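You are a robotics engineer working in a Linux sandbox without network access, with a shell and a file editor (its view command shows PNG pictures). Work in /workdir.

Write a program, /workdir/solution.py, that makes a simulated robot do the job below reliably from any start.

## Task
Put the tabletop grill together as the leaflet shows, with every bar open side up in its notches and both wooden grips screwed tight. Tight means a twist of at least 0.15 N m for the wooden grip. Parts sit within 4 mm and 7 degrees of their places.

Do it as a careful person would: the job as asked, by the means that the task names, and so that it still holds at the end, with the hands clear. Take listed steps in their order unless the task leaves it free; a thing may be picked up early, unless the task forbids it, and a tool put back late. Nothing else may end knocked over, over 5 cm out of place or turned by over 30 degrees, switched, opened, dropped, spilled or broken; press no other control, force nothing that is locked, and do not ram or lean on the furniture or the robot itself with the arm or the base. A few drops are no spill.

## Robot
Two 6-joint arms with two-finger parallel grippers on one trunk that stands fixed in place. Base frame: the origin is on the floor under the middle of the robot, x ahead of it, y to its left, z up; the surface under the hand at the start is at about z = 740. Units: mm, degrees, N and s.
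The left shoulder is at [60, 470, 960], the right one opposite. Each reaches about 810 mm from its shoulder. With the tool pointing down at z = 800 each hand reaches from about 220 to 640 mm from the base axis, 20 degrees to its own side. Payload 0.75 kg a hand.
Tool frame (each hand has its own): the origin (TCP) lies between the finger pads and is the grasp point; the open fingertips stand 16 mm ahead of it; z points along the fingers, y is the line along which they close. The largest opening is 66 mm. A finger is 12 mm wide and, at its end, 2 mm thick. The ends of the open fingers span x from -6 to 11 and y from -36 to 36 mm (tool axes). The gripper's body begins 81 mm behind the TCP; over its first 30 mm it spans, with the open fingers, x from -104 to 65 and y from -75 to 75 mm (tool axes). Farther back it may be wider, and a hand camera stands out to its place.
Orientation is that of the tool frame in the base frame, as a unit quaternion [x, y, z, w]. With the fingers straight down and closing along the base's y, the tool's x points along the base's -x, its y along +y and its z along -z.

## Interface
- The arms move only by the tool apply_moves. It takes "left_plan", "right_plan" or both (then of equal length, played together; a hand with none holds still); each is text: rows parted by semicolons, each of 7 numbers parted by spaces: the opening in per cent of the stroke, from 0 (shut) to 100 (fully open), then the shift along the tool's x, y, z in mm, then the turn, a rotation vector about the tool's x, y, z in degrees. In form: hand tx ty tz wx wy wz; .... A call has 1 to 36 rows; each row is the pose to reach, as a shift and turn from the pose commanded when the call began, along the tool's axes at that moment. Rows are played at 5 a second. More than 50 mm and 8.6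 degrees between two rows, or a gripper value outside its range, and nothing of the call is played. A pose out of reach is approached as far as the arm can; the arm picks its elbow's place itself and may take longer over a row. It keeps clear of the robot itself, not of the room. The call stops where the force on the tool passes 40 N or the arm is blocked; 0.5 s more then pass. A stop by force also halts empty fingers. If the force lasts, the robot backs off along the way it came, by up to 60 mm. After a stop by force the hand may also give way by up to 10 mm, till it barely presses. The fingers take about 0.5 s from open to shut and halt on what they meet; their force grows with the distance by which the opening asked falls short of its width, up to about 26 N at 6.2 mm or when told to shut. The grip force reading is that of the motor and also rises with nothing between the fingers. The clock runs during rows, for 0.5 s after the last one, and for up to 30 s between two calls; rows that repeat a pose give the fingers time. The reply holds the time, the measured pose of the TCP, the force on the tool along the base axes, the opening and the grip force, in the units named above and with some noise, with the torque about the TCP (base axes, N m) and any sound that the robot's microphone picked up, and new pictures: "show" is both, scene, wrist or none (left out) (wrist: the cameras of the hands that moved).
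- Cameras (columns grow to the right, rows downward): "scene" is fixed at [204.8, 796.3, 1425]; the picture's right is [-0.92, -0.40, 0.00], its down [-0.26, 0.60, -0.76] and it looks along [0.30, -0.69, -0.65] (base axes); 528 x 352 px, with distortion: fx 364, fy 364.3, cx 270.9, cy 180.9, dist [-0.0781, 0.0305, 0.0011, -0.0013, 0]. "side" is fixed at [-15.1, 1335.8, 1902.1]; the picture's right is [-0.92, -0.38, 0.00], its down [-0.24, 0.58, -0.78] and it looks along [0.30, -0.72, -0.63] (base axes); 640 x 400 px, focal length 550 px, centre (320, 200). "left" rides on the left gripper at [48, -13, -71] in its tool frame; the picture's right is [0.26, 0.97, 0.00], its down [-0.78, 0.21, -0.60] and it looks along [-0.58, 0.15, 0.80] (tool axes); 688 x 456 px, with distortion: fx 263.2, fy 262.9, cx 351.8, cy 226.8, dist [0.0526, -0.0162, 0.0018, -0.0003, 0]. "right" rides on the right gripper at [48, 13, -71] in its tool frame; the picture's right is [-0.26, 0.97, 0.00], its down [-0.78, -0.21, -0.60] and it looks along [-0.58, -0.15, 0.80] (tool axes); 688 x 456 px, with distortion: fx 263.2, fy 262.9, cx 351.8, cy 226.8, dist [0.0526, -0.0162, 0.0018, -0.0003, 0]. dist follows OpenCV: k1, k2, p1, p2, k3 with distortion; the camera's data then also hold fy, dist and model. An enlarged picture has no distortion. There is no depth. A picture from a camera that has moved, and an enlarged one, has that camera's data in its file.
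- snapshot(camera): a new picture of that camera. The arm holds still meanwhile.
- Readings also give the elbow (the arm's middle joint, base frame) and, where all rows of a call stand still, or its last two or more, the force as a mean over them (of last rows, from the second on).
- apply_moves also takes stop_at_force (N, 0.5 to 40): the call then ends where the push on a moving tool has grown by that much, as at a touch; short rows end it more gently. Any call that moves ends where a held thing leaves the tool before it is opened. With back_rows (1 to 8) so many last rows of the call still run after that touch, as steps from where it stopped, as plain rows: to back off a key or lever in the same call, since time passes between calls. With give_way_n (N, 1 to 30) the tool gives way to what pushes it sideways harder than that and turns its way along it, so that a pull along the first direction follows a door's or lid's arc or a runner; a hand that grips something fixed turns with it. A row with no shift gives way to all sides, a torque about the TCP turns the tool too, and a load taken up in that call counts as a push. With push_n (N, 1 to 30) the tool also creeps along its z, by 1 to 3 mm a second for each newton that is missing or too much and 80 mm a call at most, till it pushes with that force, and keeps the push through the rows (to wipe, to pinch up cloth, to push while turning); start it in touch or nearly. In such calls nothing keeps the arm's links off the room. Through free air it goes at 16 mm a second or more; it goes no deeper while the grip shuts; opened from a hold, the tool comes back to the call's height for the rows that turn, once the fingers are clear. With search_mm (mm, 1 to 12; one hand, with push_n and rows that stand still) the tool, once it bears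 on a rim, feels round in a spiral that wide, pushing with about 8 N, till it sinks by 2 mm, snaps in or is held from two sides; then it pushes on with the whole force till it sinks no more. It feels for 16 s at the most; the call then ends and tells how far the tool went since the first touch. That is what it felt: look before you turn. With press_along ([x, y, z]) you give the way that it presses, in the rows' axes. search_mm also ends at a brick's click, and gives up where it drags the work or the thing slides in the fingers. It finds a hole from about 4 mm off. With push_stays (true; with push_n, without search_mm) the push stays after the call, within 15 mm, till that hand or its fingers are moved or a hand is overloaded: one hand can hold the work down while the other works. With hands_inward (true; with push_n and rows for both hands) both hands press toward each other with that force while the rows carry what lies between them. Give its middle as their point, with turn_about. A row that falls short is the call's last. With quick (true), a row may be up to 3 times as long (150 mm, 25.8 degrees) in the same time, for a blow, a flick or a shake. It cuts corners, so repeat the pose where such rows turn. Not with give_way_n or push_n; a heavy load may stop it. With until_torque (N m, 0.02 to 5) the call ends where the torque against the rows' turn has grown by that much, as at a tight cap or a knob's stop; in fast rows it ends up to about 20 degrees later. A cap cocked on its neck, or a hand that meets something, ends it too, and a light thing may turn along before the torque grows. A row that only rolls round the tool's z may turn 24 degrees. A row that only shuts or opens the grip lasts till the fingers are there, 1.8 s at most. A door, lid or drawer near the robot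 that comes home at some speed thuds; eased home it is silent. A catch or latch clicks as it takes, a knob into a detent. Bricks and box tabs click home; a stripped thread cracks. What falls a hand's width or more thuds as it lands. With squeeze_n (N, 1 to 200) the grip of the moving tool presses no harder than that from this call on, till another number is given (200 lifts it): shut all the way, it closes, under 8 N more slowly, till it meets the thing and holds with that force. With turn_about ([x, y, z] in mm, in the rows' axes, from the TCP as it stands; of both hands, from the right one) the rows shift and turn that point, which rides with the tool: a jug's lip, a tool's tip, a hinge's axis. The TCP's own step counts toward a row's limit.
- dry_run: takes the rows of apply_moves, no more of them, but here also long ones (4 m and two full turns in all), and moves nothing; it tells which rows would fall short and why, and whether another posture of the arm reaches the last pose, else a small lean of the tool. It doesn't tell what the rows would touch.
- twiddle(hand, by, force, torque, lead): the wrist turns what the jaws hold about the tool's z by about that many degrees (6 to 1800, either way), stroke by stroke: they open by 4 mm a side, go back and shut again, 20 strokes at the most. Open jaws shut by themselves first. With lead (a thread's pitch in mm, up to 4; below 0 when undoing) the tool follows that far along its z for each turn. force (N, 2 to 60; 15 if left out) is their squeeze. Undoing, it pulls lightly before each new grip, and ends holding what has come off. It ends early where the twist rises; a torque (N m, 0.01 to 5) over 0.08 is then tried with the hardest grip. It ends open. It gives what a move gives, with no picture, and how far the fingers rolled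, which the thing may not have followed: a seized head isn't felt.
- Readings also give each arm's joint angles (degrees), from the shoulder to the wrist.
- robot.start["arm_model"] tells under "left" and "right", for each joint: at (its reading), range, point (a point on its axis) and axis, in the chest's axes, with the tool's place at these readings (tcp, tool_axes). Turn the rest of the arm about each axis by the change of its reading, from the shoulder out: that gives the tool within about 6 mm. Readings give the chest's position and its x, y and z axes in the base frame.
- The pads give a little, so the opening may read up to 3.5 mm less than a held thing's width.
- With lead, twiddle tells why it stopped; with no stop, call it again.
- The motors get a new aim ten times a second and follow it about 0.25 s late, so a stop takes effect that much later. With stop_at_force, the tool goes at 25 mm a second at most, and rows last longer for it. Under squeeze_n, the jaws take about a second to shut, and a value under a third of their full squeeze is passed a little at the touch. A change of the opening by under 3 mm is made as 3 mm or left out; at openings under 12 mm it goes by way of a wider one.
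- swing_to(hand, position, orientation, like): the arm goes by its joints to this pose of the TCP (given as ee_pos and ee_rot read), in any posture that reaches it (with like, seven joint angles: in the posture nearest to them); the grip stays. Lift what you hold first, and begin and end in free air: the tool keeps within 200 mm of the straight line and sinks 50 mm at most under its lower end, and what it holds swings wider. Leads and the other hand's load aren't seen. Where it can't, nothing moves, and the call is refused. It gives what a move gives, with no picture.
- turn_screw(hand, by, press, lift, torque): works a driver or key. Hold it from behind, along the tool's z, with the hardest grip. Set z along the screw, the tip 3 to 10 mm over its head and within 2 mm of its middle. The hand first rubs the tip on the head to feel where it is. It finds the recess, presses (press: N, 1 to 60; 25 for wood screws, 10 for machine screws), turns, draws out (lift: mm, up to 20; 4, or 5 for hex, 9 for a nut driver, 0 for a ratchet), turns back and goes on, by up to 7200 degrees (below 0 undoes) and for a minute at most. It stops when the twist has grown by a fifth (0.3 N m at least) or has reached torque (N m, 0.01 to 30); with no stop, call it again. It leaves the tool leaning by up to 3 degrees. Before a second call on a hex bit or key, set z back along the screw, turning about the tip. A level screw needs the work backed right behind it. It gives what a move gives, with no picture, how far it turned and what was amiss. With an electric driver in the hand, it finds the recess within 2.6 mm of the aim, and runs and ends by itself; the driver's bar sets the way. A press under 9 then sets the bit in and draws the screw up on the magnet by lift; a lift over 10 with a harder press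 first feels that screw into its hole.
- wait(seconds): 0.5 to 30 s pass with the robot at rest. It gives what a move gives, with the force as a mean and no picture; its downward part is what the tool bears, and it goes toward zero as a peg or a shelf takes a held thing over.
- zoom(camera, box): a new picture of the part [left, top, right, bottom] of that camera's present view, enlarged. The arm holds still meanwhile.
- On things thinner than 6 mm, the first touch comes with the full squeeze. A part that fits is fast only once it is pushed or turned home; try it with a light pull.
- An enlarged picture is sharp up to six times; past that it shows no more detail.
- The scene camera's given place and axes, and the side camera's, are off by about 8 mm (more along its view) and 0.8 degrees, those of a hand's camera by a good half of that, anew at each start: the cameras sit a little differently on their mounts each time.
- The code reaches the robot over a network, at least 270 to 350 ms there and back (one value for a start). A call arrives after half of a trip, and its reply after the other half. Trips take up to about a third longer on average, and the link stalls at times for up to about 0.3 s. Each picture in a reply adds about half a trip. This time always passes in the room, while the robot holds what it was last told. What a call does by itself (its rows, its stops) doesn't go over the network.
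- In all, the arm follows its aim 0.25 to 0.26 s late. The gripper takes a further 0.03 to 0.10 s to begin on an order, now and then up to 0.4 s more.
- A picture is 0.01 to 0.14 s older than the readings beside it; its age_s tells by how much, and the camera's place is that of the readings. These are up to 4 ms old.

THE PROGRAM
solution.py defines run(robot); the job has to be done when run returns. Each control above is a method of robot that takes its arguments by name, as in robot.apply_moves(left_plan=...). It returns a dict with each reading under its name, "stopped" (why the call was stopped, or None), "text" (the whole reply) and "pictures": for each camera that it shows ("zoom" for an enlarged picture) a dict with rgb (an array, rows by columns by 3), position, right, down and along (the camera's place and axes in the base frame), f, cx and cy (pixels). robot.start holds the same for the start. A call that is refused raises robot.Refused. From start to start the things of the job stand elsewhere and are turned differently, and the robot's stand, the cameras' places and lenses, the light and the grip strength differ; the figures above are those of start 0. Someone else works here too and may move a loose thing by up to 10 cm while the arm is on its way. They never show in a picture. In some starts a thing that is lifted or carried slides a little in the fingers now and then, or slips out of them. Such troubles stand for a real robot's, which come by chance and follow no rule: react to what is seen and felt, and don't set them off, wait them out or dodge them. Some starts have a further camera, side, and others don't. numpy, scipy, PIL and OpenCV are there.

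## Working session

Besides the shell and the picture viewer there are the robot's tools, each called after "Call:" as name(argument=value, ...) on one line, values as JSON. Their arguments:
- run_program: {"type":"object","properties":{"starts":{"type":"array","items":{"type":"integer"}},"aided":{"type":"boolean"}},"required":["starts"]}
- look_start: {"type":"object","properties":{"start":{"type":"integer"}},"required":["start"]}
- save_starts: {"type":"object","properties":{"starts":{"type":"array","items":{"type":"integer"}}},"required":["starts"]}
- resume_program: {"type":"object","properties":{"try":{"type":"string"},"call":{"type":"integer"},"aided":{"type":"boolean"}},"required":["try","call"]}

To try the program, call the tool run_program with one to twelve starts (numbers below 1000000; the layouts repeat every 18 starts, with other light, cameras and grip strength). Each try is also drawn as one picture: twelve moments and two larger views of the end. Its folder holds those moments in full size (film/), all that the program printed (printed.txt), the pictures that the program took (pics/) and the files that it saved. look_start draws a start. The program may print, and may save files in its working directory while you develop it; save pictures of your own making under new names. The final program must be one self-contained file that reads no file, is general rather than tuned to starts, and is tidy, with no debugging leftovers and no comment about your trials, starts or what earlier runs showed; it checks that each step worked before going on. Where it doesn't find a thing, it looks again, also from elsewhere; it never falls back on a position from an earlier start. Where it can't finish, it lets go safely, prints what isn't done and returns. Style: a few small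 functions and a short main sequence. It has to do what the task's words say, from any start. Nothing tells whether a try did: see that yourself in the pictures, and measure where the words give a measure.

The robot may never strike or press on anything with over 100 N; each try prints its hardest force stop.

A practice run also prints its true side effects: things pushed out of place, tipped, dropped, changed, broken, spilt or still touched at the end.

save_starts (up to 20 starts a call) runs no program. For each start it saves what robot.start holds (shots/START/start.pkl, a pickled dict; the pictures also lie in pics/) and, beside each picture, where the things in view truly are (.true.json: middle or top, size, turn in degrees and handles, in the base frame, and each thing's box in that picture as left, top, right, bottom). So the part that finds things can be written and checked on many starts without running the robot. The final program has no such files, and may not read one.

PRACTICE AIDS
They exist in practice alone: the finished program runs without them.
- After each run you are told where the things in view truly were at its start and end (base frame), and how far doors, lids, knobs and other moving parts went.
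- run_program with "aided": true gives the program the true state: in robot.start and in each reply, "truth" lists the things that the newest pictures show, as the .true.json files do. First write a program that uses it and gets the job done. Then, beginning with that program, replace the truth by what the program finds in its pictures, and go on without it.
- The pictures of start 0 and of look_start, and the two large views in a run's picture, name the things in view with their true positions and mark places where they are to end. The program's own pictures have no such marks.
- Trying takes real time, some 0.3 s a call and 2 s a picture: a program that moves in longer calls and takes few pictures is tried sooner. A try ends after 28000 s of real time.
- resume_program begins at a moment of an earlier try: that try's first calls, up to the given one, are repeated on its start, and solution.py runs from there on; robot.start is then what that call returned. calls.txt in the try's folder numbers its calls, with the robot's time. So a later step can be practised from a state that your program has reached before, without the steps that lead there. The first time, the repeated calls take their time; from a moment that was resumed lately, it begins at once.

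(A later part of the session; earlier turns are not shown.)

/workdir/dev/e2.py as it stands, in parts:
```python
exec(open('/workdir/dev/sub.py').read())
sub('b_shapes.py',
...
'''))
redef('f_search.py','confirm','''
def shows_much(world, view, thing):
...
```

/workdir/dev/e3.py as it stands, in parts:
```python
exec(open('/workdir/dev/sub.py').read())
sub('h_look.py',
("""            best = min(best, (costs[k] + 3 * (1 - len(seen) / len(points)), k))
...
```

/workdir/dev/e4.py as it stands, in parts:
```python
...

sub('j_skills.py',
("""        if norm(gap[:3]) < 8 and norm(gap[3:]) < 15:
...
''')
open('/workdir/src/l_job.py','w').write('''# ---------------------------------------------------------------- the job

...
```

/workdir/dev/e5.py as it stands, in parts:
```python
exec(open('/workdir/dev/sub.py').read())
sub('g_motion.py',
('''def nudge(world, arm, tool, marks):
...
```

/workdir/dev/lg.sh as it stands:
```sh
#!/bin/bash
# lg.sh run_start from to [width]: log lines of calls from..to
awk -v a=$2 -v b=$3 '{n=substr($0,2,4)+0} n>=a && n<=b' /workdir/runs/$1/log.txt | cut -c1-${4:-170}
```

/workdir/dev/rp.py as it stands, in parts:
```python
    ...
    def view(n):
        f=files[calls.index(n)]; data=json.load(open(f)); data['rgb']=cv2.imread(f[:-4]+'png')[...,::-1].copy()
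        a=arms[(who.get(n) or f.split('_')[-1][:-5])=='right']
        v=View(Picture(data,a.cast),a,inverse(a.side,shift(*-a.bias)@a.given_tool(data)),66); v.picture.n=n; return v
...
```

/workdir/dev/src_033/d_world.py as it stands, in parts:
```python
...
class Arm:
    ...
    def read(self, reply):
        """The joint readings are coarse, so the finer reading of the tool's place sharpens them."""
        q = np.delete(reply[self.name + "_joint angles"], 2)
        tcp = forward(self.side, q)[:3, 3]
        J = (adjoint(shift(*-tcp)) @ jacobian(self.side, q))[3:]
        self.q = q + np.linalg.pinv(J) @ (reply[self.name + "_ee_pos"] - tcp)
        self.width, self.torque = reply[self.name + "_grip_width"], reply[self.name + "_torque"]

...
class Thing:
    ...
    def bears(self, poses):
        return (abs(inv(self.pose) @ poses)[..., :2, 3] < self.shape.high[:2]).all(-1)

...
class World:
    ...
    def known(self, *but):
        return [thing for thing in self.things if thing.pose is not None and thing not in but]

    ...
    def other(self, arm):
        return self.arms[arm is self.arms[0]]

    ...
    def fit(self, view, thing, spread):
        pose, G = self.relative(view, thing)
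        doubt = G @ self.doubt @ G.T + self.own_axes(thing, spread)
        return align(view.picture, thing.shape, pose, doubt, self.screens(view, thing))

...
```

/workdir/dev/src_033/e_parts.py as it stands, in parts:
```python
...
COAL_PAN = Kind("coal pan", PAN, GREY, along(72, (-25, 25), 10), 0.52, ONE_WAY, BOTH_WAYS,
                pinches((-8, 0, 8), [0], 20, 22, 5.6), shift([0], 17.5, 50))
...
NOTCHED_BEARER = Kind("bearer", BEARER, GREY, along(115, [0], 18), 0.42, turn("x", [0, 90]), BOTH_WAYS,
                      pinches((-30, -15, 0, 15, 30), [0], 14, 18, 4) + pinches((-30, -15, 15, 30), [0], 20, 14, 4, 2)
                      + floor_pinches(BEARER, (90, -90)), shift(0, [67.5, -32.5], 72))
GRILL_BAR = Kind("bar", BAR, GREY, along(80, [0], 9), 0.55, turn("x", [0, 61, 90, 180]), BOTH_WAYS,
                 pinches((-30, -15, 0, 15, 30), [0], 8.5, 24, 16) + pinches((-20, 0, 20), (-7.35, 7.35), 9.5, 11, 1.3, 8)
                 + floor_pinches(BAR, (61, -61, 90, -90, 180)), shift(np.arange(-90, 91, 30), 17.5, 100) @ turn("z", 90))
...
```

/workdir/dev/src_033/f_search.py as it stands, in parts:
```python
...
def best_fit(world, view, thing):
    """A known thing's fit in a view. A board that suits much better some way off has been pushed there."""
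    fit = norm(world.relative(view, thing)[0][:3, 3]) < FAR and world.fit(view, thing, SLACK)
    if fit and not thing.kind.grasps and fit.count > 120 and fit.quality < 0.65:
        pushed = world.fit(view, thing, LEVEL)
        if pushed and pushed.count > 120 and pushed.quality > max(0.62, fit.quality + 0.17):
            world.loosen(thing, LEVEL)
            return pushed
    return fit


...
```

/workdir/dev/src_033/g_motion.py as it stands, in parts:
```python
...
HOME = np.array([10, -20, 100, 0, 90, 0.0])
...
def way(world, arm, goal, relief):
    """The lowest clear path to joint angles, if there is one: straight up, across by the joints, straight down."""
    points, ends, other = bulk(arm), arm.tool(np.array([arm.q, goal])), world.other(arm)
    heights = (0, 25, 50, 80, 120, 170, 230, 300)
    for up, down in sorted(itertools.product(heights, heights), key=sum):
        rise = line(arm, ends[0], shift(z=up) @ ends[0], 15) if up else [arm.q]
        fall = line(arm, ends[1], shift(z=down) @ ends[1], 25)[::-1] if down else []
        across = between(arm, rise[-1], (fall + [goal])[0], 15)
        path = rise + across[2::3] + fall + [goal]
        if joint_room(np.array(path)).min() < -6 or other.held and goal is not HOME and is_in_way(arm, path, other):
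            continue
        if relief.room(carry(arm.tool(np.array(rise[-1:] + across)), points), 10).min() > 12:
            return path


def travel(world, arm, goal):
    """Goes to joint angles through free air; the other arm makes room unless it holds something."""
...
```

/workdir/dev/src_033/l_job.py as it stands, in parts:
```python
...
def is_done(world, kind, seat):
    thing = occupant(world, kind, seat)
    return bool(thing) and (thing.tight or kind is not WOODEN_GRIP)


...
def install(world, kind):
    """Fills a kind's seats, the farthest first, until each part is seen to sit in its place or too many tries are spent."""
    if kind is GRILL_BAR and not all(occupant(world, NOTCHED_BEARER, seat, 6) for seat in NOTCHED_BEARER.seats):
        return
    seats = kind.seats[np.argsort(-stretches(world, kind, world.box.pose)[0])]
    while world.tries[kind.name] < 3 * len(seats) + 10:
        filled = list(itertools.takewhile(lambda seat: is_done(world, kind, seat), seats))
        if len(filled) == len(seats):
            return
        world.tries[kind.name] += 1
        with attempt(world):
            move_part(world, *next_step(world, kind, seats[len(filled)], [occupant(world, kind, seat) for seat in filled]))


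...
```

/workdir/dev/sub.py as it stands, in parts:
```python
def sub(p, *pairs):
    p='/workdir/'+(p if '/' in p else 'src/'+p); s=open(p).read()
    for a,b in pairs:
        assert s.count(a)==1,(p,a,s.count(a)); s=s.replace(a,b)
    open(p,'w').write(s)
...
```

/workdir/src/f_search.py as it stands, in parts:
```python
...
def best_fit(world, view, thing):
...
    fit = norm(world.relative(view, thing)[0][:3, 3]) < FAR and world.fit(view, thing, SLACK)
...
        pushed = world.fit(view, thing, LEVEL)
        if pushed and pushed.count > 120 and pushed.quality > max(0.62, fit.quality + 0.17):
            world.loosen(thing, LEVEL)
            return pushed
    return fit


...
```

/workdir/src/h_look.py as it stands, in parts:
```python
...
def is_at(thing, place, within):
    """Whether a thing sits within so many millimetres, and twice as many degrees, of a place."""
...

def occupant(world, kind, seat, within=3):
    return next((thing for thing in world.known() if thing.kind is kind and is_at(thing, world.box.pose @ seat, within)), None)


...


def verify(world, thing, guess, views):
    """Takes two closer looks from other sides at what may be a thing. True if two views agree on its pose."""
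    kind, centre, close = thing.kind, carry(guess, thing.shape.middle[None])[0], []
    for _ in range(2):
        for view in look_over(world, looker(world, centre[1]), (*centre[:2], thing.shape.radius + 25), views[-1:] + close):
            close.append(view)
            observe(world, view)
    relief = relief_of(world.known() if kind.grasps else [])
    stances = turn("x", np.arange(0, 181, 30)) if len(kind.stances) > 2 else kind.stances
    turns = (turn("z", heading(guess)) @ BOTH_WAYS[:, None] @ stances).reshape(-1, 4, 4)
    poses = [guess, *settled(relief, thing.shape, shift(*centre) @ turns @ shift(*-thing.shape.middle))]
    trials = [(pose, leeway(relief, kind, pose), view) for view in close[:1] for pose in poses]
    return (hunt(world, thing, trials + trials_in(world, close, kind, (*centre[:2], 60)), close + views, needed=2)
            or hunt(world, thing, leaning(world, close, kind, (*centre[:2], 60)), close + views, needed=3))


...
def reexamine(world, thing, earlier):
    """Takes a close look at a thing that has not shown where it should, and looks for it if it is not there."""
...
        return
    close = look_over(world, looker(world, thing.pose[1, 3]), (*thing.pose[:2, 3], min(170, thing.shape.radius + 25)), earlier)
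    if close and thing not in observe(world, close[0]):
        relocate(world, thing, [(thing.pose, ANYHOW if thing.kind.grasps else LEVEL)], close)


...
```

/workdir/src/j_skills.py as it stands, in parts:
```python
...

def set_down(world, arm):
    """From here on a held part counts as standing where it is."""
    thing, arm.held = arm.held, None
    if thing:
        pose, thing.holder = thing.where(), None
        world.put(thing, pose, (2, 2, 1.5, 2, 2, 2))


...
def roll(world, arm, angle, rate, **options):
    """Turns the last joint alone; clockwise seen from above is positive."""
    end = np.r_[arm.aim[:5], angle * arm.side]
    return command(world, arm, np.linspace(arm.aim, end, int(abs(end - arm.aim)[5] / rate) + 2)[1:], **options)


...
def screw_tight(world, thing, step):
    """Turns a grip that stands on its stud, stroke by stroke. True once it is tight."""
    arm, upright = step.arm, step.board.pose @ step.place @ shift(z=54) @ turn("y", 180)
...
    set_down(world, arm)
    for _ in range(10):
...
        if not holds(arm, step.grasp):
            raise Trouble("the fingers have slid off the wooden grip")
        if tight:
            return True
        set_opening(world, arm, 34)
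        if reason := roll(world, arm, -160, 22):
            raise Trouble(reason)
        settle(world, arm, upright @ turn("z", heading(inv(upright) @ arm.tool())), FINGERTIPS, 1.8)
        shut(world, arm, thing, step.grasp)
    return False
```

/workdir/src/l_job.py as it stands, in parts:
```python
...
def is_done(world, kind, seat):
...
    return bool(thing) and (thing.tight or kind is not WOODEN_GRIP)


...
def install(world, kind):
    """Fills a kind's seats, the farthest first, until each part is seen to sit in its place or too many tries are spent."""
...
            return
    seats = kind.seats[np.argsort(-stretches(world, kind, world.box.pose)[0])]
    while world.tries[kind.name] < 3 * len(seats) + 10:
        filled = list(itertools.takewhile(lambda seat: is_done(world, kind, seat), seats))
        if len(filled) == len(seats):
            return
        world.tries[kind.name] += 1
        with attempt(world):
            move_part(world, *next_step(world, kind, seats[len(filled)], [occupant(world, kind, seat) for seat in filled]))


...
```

```bash
cd /workdir; cat dev/sub.py; diff -rq src dev/src_033; cat > /tmp/e1.py <<'E'
exec(open('/workdir/dev/sub.py').read())
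sub('j_skills.py',
 ('''    set_down(world, arm)
    for _ in range(10):
        tight = roll(world, arm, 148, 15, until_torque=0.12)''','''    travel(world, world.other(arm), HOME)
    set_down(world, arm)
    for _ in range(10):
        tight = roll(world, arm, 148, 7.2, until_torque=0.12)'''))
sub('f_search.py',
 ('''"""A known thing's fit in a view. A board that suits much better some way off has been pushed there."""''',
  '''"""A known thing's fit in a view. A board that a wide view shows much better some way off has been pushed there."""'''),
 ('''    if fit and not thing.kind.grasps and fit.count > 120 and fit.quality < 0.65:
''','''    wide = view.picture.focal[0] < 1.3 * view.arm.sample.focal[0]
    if fit and wide and not thing.kind.grasps and fit.count > 120 and fit.quality < 0.65:
'''))
sub('h_look.py',
 ('''def verify(world, thing, guess, views):''','''def occupant(world, kind, seat, within=3):
    return next((thing for thing in world.known() if thing.kind is kind and is_at(thing, world.box.pose @ seat, within)), None)


def is_shut_in(world, kind):
    """Where several bars sit in their places, the bearers do too, and they and the pan can no longer move."""
    bars = [seat for seat in GRILL_BAR.seats if occupant(world, GRILL_BAR, seat)]
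    return kind in (COAL_PAN, NOTCHED_BEARER) and len(bars) > 2


def verify(world, thing, guess, views):'''),
 ('''and looks for it if it is not there."""
''','''and looks for it if it is not there."""
    if is_shut_in(world, thing.kind) and world.box.bears(thing.pose):
        return
'''))
sub('l_job.py',
 ('''def occupant(world, kind, seat, within=3):
    return next((thing for thing in world.known() if thing.kind is kind and is_at(thing, world.box.pose @ seat, within)), None)


''',''),
 ('''    thing = occupant(world, kind, seat)
    return bool(thing) and''','''    thing = occupant(world, kind, seat, 15 if is_shut_in(world, kind) else 3)
    return bool(thing) and'''),
 ('''    if kind is GRILL_BAR and not all(occupant(world, NOTCHED_BEARER, seat, 6) for seat in NOTCHED_BEARER.seats):
        return
''','''    if kind is GRILL_BAR and not is_shut_in(world, NOTCHED_BEARER):
        if not all(occupant(world, NOTCHED_BEARER, seat, 6) for seat in NOTCHED_BEARER.seats):
            return
'''))
E
python3 /tmp/e1.py; diff -r src dev/src_033; dev/mk.sh dev/hooks.py; cat dev/drop.py
```

```text
def sub(p, *pairs):
    p='/workdir/'+(p if '/' in p else 'src/'+p); s=open(p).read()
    for a,b in pairs:
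        assert s.count(a)==1,(p,a,s.count(a)); s=s.replace(a,b)
    open(p,'w').write(s)
def redef(p, name, text):
    """replaces the top-level function name by text"""
    import re
    p='/workdir/src/'+p; s=open(p).read()
    m=re.search(r'^def '+name+r'\(.*?(?=^\S|\Z)',s,re.S|re.M); assert m,name
    open(p,'w').write(s[:m.start()]+(text.strip('\n')+'\n\n\n' if text else '')+s[m.end():])
diff -r src/f_search.py dev/src_033/f_search.py
255c255
<     """A known thing's fit in a view. A board that a wide view shows much better some way off has been pushed there."""
---
>     """A known thing's fit in a view. A board that suits much better some way off has been pushed there."""
257,258c257
<     wide = view.picture.focal[0] < 1.3 * view.arm.sample.focal[0]
<     if fit and wide and not thing.kind.grasps and fit.count > 120 and fit.quality < 0.65:
---
>     if fit and not thing.kind.grasps and fit.count > 120 and fit.quality < 0.65:
diff -r src/h_look.py dev/src_033/h_look.py
82,91d81
< def occupant(world, kind, seat, within=3):
<     return next((thing for thing in world.known() if thing.kind is kind and is_at(thing, world.box.pose @ seat, within)), None)
< 
< 
< def is_shut_in(world, kind):
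<     """Where several bars sit in their places, the bearers do too, and they and the pan can no longer move."""
<     bars = [seat for seat in GRILL_BAR.seats if occupant(world, GRILL_BAR, seat)]
<     return kind in (COAL_PAN, NOTCHED_BEARER) and len(bars) > 2
< 
< 
164,165d153
<     if is_shut_in(world, thing.kind) and world.box.bears(thing.pose):
<         return
diff -r src/j_skills.py dev/src_033/j_skills.py
193d192
<     travel(world, world.other(arm), HOME)
196c195
<         tight = roll(world, arm, 148, 7.2, until_torque=0.12) and holds(arm, step.grasp) and resists(world, arm)
---
>         tight = roll(world, arm, 148, 15, until_torque=0.12) and holds(arm, step.grasp) and resists(world, arm)
diff -r src/l_job.py dev/src_033/l_job.py
26a27,30
> def occupant(world, kind, seat, within=3):
>     return next((thing for thing in world.known() if thing.kind is kind and is_at(thing, world.box.pose @ seat, within)), None)
> 
> 
28c32
<     thing = occupant(world, kind, seat, 15 if is_shut_in(world, kind) else 3)
---
>     thing = occupant(world, kind, seat)
105,107c109,110
<     if kind is GRILL_BAR and not is_shut_in(world, NOTCHED_BEARER):
<         if not all(occupant(world, NOTCHED_BEARER, seat, 6) for seat in NOTCHED_BEARER.seats):
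<             return
---
>     if kind is GRILL_BAR and not all(occupant(world, NOTCHED_BEARER, seat, 6) for seat in NOTCHED_BEARER.seats):
>         return
2208 solution.py


# ======== development only: the fingers open in mid-carry, to practise what follows a slip
DROP = {"rng": None, "armed": False, "count": 0}
_lower, _follow = lower, follow
def lower(world, thing, step, slack):
    if DROP["rng"] is None: DROP["rng"] = np.random.default_rng(int(abs(world.robot.start["left_ft_force"][0] * 1000 + world.arms[0].errors[0] * 1e4)))
    chance = {"bar": 0.15, "bearer": 0.3}.get(thing.kind.name, 0.3 if thing.kind.name != "wooden grip" else 0.15)
    DROP["armed"] = DROP["count"] < 4 and not getattr(thing, "dropped", False) and DROP["rng"].random() < chance
    return _lower(world, thing, step, slack)
def follow(world, arm, path, **k):
    if DROP["armed"] and arm.held and len(path) > 4:
        DROP["armed"] = False; DROP["count"] += 1; thing = arm.held; thing.dropped = True
        _follow(world, arm, path[:DROP["rng"].integers(2, len(path))])
        log("DROPPING", nm(thing), rel(thing))
        arm.opening = OPEN; command(world, arm, [arm.aim] * 3); arm.opening = 0; command(world, arm, [arm.aim] * 3)
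        r = world.robot.robot.snapshot(camera="scene"); STATE["n"] += 1
        for t in r.get("truth") or []:
            if t["name"].split()[-1] == thing.kind.name.split()[-1]: log("   truth", t["name"], t["centre"], t.get("yaw"), t.get("tilt"))
        thing.lose(); arm.adrift = True
        raise Trouble("dropped for practice")
    return _follow(world, arm, path, **k)
LIMIT[:] = 4500, 26
```

```bash
cd /workdir; dev/lg.sh 030_start111 1066 1084 200 | grep -av "  see \|    held\|  hunt\|nudge"; cat src/k_drag.py
```

```text
[1068  2035] TROUBLE no room for the grasp
[1068  2035] route bearer6 7.1 left [  0. -16.   0.   0.   0. -15.] goal
[1068  2035] route bearer7 inf left [  0. -40.   0.  30.   0. -17.] goal
[1068  2035] pick bearer6 c=[523.8  83.8 829.9] yaw=-87.2 tilt=10.8 seat0 [ 9.21  5.67  1.34  0.31 18.36 -0.45]
[1069  2039]     move left 2 err [ 0.3   0.56 -0.14] 0.16 dq [-0.05 -0.    0.02 -0.03  0.01 -0.19] F [16.4, -14.4, 0.9] w 65.7
[1072  2042]     move left 4 err [-0.01  0.89 -0.6 ] 0.29 dq [-0.06  0.12 -0.16 -0.02  0.33 -0.06] F [-13.6, 12.6, 0.2] w 17.6
[1079  2050] picked w 4.2 [ 0.    0.89  0.   -0.47  0.   -0.3 ]
[1079  2050] lower bearer6
[1080  2052] STOPPED apply_moves stopped in row 6 (left hand): the force on the tool passed its limit at 103 N (the readings are from after the stop); the commanded pose is now the measured one
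[1080  2052]   text apply_moves ['stops so far: 1, the hardest at 103 N', 'stopped in row 6 (left hand): the force on the tool passed its limit at 103 N (the readings are from after the stop); the com
[1080  2052] TROUBLE stopped in row 6 (left hand): the force on the tool passed its limit at 103 N (the readings are from after the stop); the commanded pose is now the measured one
[1080  2052] route bearer6 1.8 left [  0. -17.   0.   0.   0. -15.] goal
[1080  2052] lower bearer6
[1081  2053]   text swing_to ['heard: thud, thud', 'stops so far: 1, the hardest at 103 N']
[1082  2055] STOPPED apply_moves stopped in row 7 (left hand): the force on the tool passed its limit at 40 N (the readings are from after the stop); the commanded pose is now the measured one
[1082  2055]   text apply_moves ['heard: thud', 'stops so far: 2, the hardest at 103 N', 'stopped in row 7 (left hand): the force on the tool passed its limit at 40 N (the readings are from after the 
[1082  2055] TROUBLE stopped in row 7 (left hand): the force on the tool passed its limit at 40 N (the readings are from after the stop); the commanded pose is now the measured one
[1082  2055] route bearer6 1.8 left [  0. -17.   0.   0.   0. -15.] goal
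[1082  2055] PUT_BACK bearer6
[1082  2055] lower bearer6
[1083  2057] STOPPED swing_to stopped (left hand): the held thing left the tool; the commanded pose is now the measured one
[1083  2057]   text swing_to ['stops so far: 2, the hardest at 103 N', 'stopped (left hand): the held thing left the tool; the commanded pose is now the measured one']
[1083  2057] TROUBLE stopped (left hand): the held thing left the tool; the commanded pose is now the measured one
[1084  2058]   text apply_moves ['stops so far: 2, the hardest at 103 N']
# ---------------------------------------------------------------- sliding things to where the hands can work

WALL_SPOTS = np.concatenate([shift(block((-75, 0, 75), (-70.5, 70.5), [0])[:, 0], block((-75, 0, 75), (-53, 88), [0])[:, 1], 83),
                             shift(*block((-120.5, 120.5), (-12.5, 47.5), [83]).T) @ turn("z", 90)])
FOOTPRINT = np.concatenate([block(np.linspace(-190, 190, 21), (-102.5, 102.5), [0]), block((-190, 190), np.arange(-82, 83, 20.5), [0])])
FEET = block((-165, 165), (-77.5, 77.5), [0])


def remoteness(points):
    """The distances of points from the left and the right shoulder, seen from above."""
    return np.array([norm((points - shoulder(side))[..., :2], axis=-1) for side in (-1, 1)])


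def stretches(world, kind, poses):
    """How far the arm on the parts' side, and the other one, must stretch to each seat; a hand may lean along a long part."""
    slide = 0 if kind.spins is ALL_ROUND else 105
    distances = remoteness(carry(poses[..., None, :, :] @ kind.seats, block((-slide, slide), [0], [0]))).min(-1)
    return distances[::-1] if np.median([thing.last[1] for thing in world.things if thing.kind is kind]) < 0 else distances


def shortfall(world, poses, margin=0):
    """How far the seats lie out of reach, and the feet off the table, at each pose of the firebox.
    Bearers and bars change hands in a seat only."""
    total = 2 * np.maximum(0, world.table[:, 0].min() + margin - 3 - carry(poses, FEET)[..., 0].min(-1))
    for kind in LEAFLET_ORDER:
        excess = np.maximum(0, stretches(world, kind, poses) + margin - 570)
        total += excess.min(0).max(-1) * (2 if kind is WOODEN_GRIP else 0.5)
        if kind is NOTCHED_BEARER or kind is GRILL_BAR:
            total += excess.max(0).min(-1)
    return total


def drag_map(world):
    """A function that tells of poses of the firebox how crowded it is there, and how far out of reach.
    In passing one corner may jut out over the table's edge, but never two."""
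    start, edge = world.box.pose, world.table[:, 0].min()
    taken = obstacles(world, world.box, *world.riders(world.box)).maps[0] > TABLE
    gaps = ndimage.distance_transform_edt(~taken) - ndimage.distance_transform_edt(taken)
    low, step = np.array([-100, start[0, 3] - 250, start[1, 3] - 200]), np.array([4, 10, 10])
    spots = shift(*grid(low[1] + 10 * np.arange(32), low[2] + 10 * np.arange(41)), TABLE).reshape(32, 41, 4, 4)
    maps = np.zeros((2, 51, 32, 41))
    for k in range(51):
        poses = spots @ turn("z", heading(start) + low[0] + 4 * k)
        cells = Relief.cells(carry(poses, FOOTPRINT))
        juts = np.maximum(0, edge + 8 - np.sort(carry(poses, block((-190, 190), (-102.5, 102.5), [0]))[..., 0]))
        crowding = (np.maximum(0, 22 - gaps[cells[..., 1], cells[..., 0]].min(-1)) / 5) ** 2
        maps[:, k] = crowding + juts[..., 0] / 8 + (juts[..., 1] / 3) ** 2, shortfall(world, poses, 15)

    def look_up(poses):
        places = np.column_stack([heading(poses @ inv(start)), poses[:, :2, 3]])
        return [ndimage.map_coordinates(m, ((places - low) / step).T, order=1, cval=1e4) for m in maps]

    return look_up


def trailed(poses, points, pulls, gyration=130):
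    """The poses of a thing after a point of it is drawn by a short pull; it trails like a cart."""
    levers = points - poses[:, :3, 3]
    angles = np.cross(levers, pulls)[:, 2] / (gyration ** 2 + (levers[:, :2] ** 2).sum(1)) / DEG
    return shift(*(points + pulls).T) @ turn("z", angles) @ shift(*-points.T) @ poses


def plan_drag(world):
    """A beam search over runs of straight pulls at the walls; returns the first pull's spot and end pose."""
    look_up, pulls = drag_map(world), circle(0, 0, 0, 12, 16)[1:]
    poses, costs, firsts = world.box.pose[None], np.zeros(1), None
    best = (3 * look_up(poses)[1][0], None, None)
    for _ in range(5):
        run, spot, pull = grid(np.arange(len(poses)), np.arange(len(WALL_SPOTS)), np.arange(len(pulls)))
        pose, cost, ends = poses[run], costs[run] + 25, []
        points = (pose @ WALL_SPOTS[spot])[:, :3, 3]
        for k in range(7):
            pose = trailed(pose, points + k * pulls[pull], pulls[pull])
            crowding, lacking = look_up(pose)
            cost = cost + 2 + crowding + np.maximum(0, remoteness(points + k * pulls[pull]).min(0) - 575) ** 2 / 50
            ends.append((pose, cost, cost + 3 * lacking + 2 * crowding, run, spot))
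        pose, cost, total, run, spot = (np.concatenate(column) for column in zip(*ends[1:]))
        order = np.argsort(total)[:8000]
        cells = np.column_stack([heading(pose[order]) / 6, pose[order, :2, 3] / 22]).round()
        keep = order[np.sort(np.unique(cells, axis=0, return_index=True)[1])[:120]]
        poses, costs = pose[keep], cost[keep]
        firsts = [firsts[run[k]] if firsts else (WALL_SPOTS[spot[k]], pose[k]) for k in keep]
        best = min(best, (total[keep[0]], *firsts[0]), key=lambda plan: plan[0])
    return best[1:]


def drag(world, spot, target):
    """Pinches the firebox's wall at a spot and draws it toward a pose."""
    box, relief = world.box, obstacles(world, world.box)
    grasps = [grasp._replace(tool=spot @ spin @ grasp.tool) for grasp in pinches([0], [0], 0, 18, 3) for spin in BOTH_WAYS]
    arm, grasp = min(itertools.product(world.arms, grasps), key=lambda way: way[1].cost + best_tools(
        way[0], BOX, np.array([box.pose, target]), way[1], relief)[1].clip(0, (np.inf, 30)).sum())
    close_on(world, box, arm, grasp)
    try:
        follow(world, arm, line(arm, arm.tool(), target @ grasp.tool, 6))
        settle(world, arm, target @ grasp.tool, FINGERTIPS, 5)
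    finally:
        tip = shift(*(arm.tool() @ shift(4, 0, 16))[:2, 3])
        guesses = [tip @ turn("z", angle) @ shift(*-(target @ spot)[:2, 3]) @ target for angle in (0, -5, 5, -10, 10)]
        let_go(world, arm, grasp.opening)
        relocate(world, box, [(guess, LEVEL) for guess in guesses], look_over(world, arm, (*target[:2, 3], 170), [], enlarge=False))


def draw_near(world):
    """Slides the firebox over the table until the hands can reach all its seats."""
    for _ in range(10):
        spot, target = plan_drag(world) if shortfall(world, world.box.pose) else (None, None)
        if spot is None:
            return
        with attempt(world):
            drag(world, spot, target)


def plan_shove(world, thing):
    """The arm, a tool pose beside a part, and the push from there that best clears the part for a grasp."""
    kind, shape, count, relief = thing.kind, thing.shape, 2000, obstacles(world, thing)
    skin, poses = carry(thing.pose, shape.skin), np.tile(thing.pose @ shift(*shape.middle), (count, 1, 1))
    spots = RANDOM.choice(skin[skin[:, 2] <= np.quantile(skin[:, 2], 0.7)], count)
    ways = turn("z", heading(thing.pose) + RANDOM.integers(48, size=count) * 180 / len(kind.spins))
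    pushes = ways[:, :3, 0] * RANDOM.uniform(15, 70, (count, 1))
    tools = (shift(*spots.T) @ ways @ shift(-10) @ turn("z", 90 * RANDOM.integers(4, size=count))
             @ turn("y", RANDOM.normal(180, 18, count)) @ shift(-4, 0, -16))
    costs = np.array([tool_costs(arm, tools, 0, obstacles(world)) for arm in world.arms]) + norm(pushes, axis=1) / 20
    for k in range(4):
        poses = trailed(poses, spots + k * pushes / 4, pushes / 4, 0.6 * shape.radius)
        points = carry(poses, shape.skin[::1 + len(shape.skin) // 100] - shape.middle)[..., None, :]
        costs += 100 * (relief.room(points) < -2).mean(1)
        costs += [tool_costs(arm, shift(*pushes.T * (k + 1) / 4) @ tools, 0, relief) / 2 for arm in world.arms]
    costs += 60 * (relief.room(points, 15) < -2).mean(1) + 99 * (poses[:, 0, 3] < world.table[:, 0].min() + 30)
    costs += np.maximum(0, remoteness(poses[:, :3, 3]).min(0) - 560) / 2
    few = np.argsort(costs.min(0))[:40]
    best = few[(costs.min(0)[few] + grasp_costs(world, thing, poses[few] @ shift(*-shape.middle)).clip(0, 40)).argmin()]
    if costs[:, best].min() == np.inf:
        raise Trouble(f"the fingers cannot get at the {kind.name}")
    return world.arms[costs[:, best].argmin()], tools[best], pushes[best] + 6 * unit(pushes[best])


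def shove(world, thing):
    """Pushes a part that is hemmed in with the shut fingertips."""
    arm, tool, push = plan_shove(world, thing)
    travel(world, arm, arm.joints(tool @ HOVER))
    recheck(world, thing, take_picture(world, arm))
    set_opening(world, arm, 0)
    for left in (25, 0):
        follow(world, arm, line(arm, arm.tool(), tool @ shift(z=-left), 10))
        settle(world, arm, tool @ shift(z=-left), FINGERTIPS, 1.5)
    thing.lose()
    for share in np.linspace(0, 1, int(norm(push) / 8) + 2)[1:]:
        nudge(world, arm, shift(*share * push) @ tool, FINGERTIPS, 0.3)
    let_go(world, arm, 0)
```

```bash
cd /workdir; grep -a "would meet" runs/0[23]*/log.txt | cut -c1-230 | head -20; dev/lg.sh 030_start111 960 1068 170 | grep -av "  see \|    held\|  hunt\|nudge\|    move\|let_go\|lower \|route" | tail -32
```

```text
runs/020_start43/log.txt:[ 185   518]   text apply_moves ["left hand out of reach, approached as far as the arm can: row 1 (row 1: the arm would meet the robot's body; short by 6.0 mm and 0.0 degrees)"]
runs/020_start49/log.txt:[  94   304]   text apply_moves ["right hand out of reach, approached as far as the arm can: row 1 (row 1: the arm would meet the robot's body; short by 4.0 mm and 0.0 degrees)"]
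runs/020_start49/log.txt:[ 135   420]   text apply_moves ["right hand out of reach, approached as far as the arm can: row 1 (row 1: the arm would meet the robot's body; short by 9.0 mm and 1.0 degrees)"]
runs/020_start49/log.txt:[ 137   449]   text apply_moves ["right hand out of reach, approached as far as the arm can: row 3 (row 3: the arm would meet the robot's body; short by 6.0 mm and 0.0 degrees)"]
runs/020_start49/log.txt:[ 168   539]   text apply_moves ["right hand out of reach, approached as far as the arm can: row 8 (row 8: the arm would meet the robot's body; short by 9.0 mm and 4.0 degrees)"]
runs/020_start49/log.txt:[ 170   555]   text apply_moves ["right hand out of reach, approached as far as the arm can: row 2 (row 2: the arm would meet the robot's body; short by 8.0 mm and 4.0 degrees)"]
runs/020_start49/log.txt:[ 172   575]   text apply_moves ["right hand out of reach, approached as far as the arm can: row 2 (row 2: the arm would meet the robot's body; short by 7.0 mm and 4.0 degrees)"]
runs/020_start49/log.txt:[ 203   661]   text apply_moves ["right hand out of reach, approached as far as the arm can: row 6 (row 6: the arm would meet the robot's body; short by 18.0 mm and 0.0 degrees)"]
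runs/020_start51/log.txt:[1688  3992]   text apply_moves ["right hand out of reach, approached as far as the arm can: row 2 (row 2: the arm would meet the robot's body; short by 12.0 mm and 5.0 degrees)", 'stops so far: 1, the har
runs/020_start53/log.txt:[ 448  1129]   text apply_moves ["left hand out of reach, approached as far as the arm can: row 1 (row 1: the arm would meet the robot's body; short by 10.0 mm and 1.0 degrees)"]
runs/020_start53/log.txt:[ 561  1435]   text apply_moves ["right hand out of reach, approached as far as the arm can: row 9 (row 9: the arm would meet the robot's body; short by 14.0 mm and 6.0 degrees)"]
runs/020_start53/log.txt:[ 563  1443]   text apply_moves ["right hand out of reach, approached as far as the arm can: row 2 (row 2: the arm would meet the robot's body; short by 8.0 mm and 7.0 degrees)"]
runs/020_start53/log.txt:[ 565  1452]   text apply_moves ["right hand out of reach, approached as far as the arm can: row 7 (row 7: the arm would meet the robot's body; short by 15.0 mm and 0.0 degrees)"]
runs/020_start53/log.txt:[ 567  1460]   text apply_moves ["right hand out of reach, approached as far as the arm can: row 3 (row 3: the arm would meet the robot's body; short by 19.0 mm and 1.0 degrees)"]
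runs/020_start53/log.txt:[ 569  1469]   text apply_moves ["right hand out of reach, approached as far as the arm can: row 3 (row 3: the arm would meet the robot's body; short by 16.0 mm and 0.0 degrees)"]
runs/020_start53/log.txt:[ 571  1477]   text apply_moves ["right hand out of reach, approached as far as the arm can: row 3 (row 3: the arm would meet the robot's body; short by 18.0 mm and 1.0 degrees)"]
runs/020_start53/log.txt:[ 573  1486]   text apply_moves ["right hand out of reach, approached as far as the arm can: row 3 (row 3: the arm would meet the robot's body; short by 12.0 mm and 0.0 degrees)"]
runs/020_start53/log.txt:[ 575  1488]   text apply_moves ["right hand out of reach, approached as far as the arm can: row 3 (row 3: the arm would meet the robot's body; short by 13.0 mm and 0.0 degrees)"]
runs/020_start53/log.txt:[ 577  1491]   text apply_moves ["right hand out of reach, approached as far as the arm can: row 3 (row 3: the arm would meet the robot's body; short by 21.0 mm and 1.0 degrees)"]
runs/020_start53/log.txt:[ 579  1494]   text apply_moves ["right hand out of reach, approached as far as the arm can: row 3 (row 3: the arm would meet the robot's body; short by 12.0 mm and 0.0 degrees)"]
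[ 964  1888] insert bearer7 c=[411.8  86.2 860.8] yaw=-90.4 tilt=4.2 seat1 [-0.43  4.22  0.36 -9.94  0.08 30.3 ]
[ 994  1919] inserted 2.5 bearer7 [-0.91 -0.3  -0.29  3.57 -0.93  2.5 ]
[1001  1928] relocated bearer7 c=[409.6  82.1 830.8] yaw=-89.4 tilt=0.5 seat1 [-0.3  -0.37  1.38 -4.46 -2.13  0.26]
[1001  1928] PUT bearer7 c=[409.6  82.1 830.8] yaw=-89.4 tilt=0.5 seat1 [-0.3  -0.37  1.38 -4.46 -2.13  0.26]
[1001  1928] REEXAMINE bearer6 4 c=[512.2  76.  831. ] yaw=-90.8 tilt=0.4 seat0 [-0.37 -0.08 -0.03  0.16  0.48  0.33]
[1004  1934] relocated bearer6 c=[519.4  75.3 829.2] yaw=-87.0 tilt=10.5 seat0 [ 8.74  5.75  3.3  -1.24 10.56 -1.1 ]
[1004  1934] REEXAMINE grip15 5 c=[445.9 245.3 784.9] yaw=-60.7 tilt=0.1 seat0 [-0.16  0.07  0.08 -0.47 -0.33  0.96]
[1007  1940] relocated grip15 c=[438.  251.6 786.6] yaw=-60.7 tilt=0.4 seat0 [-0.27 -0.23  0.03 -9.75 -4.23  2.6 ]
[1007  1940] REEXAMINE grip16 5 c=[441.8 -91.  785.2] yaw=59.2 tilt=0.5 seat1 [-0.36  0.25 -0.02 -0.14 -0.06  1.06]
[1010  1946] relocated grip16 c=[444.4 -84.  788.1] yaw=59.3 tilt=0.3 seat1 [0.13 0.24 0.03 7.21 1.4  3.97]
[1010  1946] pick bearer7 c=[409.   82.1 831.3] yaw=-89.0 tilt=0.1 seat1 [ 0.02 -0.1   1.77 -4.59 -2.61  0.7 ]
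[1021  1968] picked w 3.8 [ 0.   -0.02  0.   -0.93  0.   -1.34]
[1028  1984] insert bearer7 c=[409.8  78.3 854.3] yaw=-91.0 tilt=0.8 seat1 [-0.57 -0.57 -0.19 -0.63 -1.95 23.72]
[1053  2010] inserted 1.9 bearer7 [ 0.21 -0.11  0.11  0.78 -1.7   1.94]
[1060  2019] relocated bearer7 c=[409.   82.4 830.4] yaw=-89.2 tilt=0.4 seat1 [ 0.01 -0.38  1.53 -4.99 -2.79 -0.2 ]
[1060  2019] PUT bearer7 c=[409.   82.4 830.4] yaw=-89.2 tilt=0.4 seat1 [ 0.01 -0.38  1.53 -4.99 -2.79 -0.2 ]
[1060  2019] REEXAMINE firebox0 3 c=[444.2  76.8 787.6] yaw=-90.8 tilt=0.0
[1063  2026] relocated firebox0 c=[441.2  84.3 787.6] yaw=-89.1 tilt=0.0
[1063  2026] pick bearer6 c=[516.3  84.7 829.3] yaw=-85.5 tilt=10.5 seat0 [ 8.99  5.37  3.16 -0.99 10.43 -1.01]
[1068  2035] TROUBLE no room for the grasp
[1068  2035] pick bearer6 c=[523.8  83.8 829.9] yaw=-87.2 tilt=10.8 seat0 [ 9.21  5.67  1.34  0.31 18.36 -0.45]
```

```bash
cd /workdir; grep -ac "would meet" runs/0[23]*/log.txt | grep -v ":0"; cat > /tmp/e2.py <<'E'
exec(open('/workdir/dev/sub.py').read())
sub('g_motion.py', ('''ends[0], 15) if up else [arm.q]''','''ends[0], 8 if arm.held else 15) if up else [arm.q]'''))
sub('l_job.py',
 ('''    if kind is GRILL_BAR and not is_shut_in(world, NOTCHED_BEARER):
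        if not all(occupant(world, NOTCHED_BEARER, seat, 6) for seat in NOTCHED_BEARER.seats):
            return
''','''    bearers = is_shut_in(world, NOTCHED_BEARER) or all(occupant(world, NOTCHED_BEARER, seat, 6) for seat in NOTCHED_BEARER.seats)
    if is_shut_in(world, kind) or kind is GRILL_BAR and not bearers:
        return
'''))
E
python3 /tmp/e2.py; dev/mk.sh dev/hooks.py; rm -rf dev/src_035; cp -r src dev/src_035; df -h /workdir | tail -1
```

```text
runs/020_start43/log.txt:1
runs/020_start49/log.txt:7
runs/020_start51/log.txt:1
runs/020_start53/log.txt:117
runs/030_start112/log.txt:14
runs/033_start129/log.txt:2
2208 solution.py
/dev/vda        252G  4.3G   77G   6% /
```

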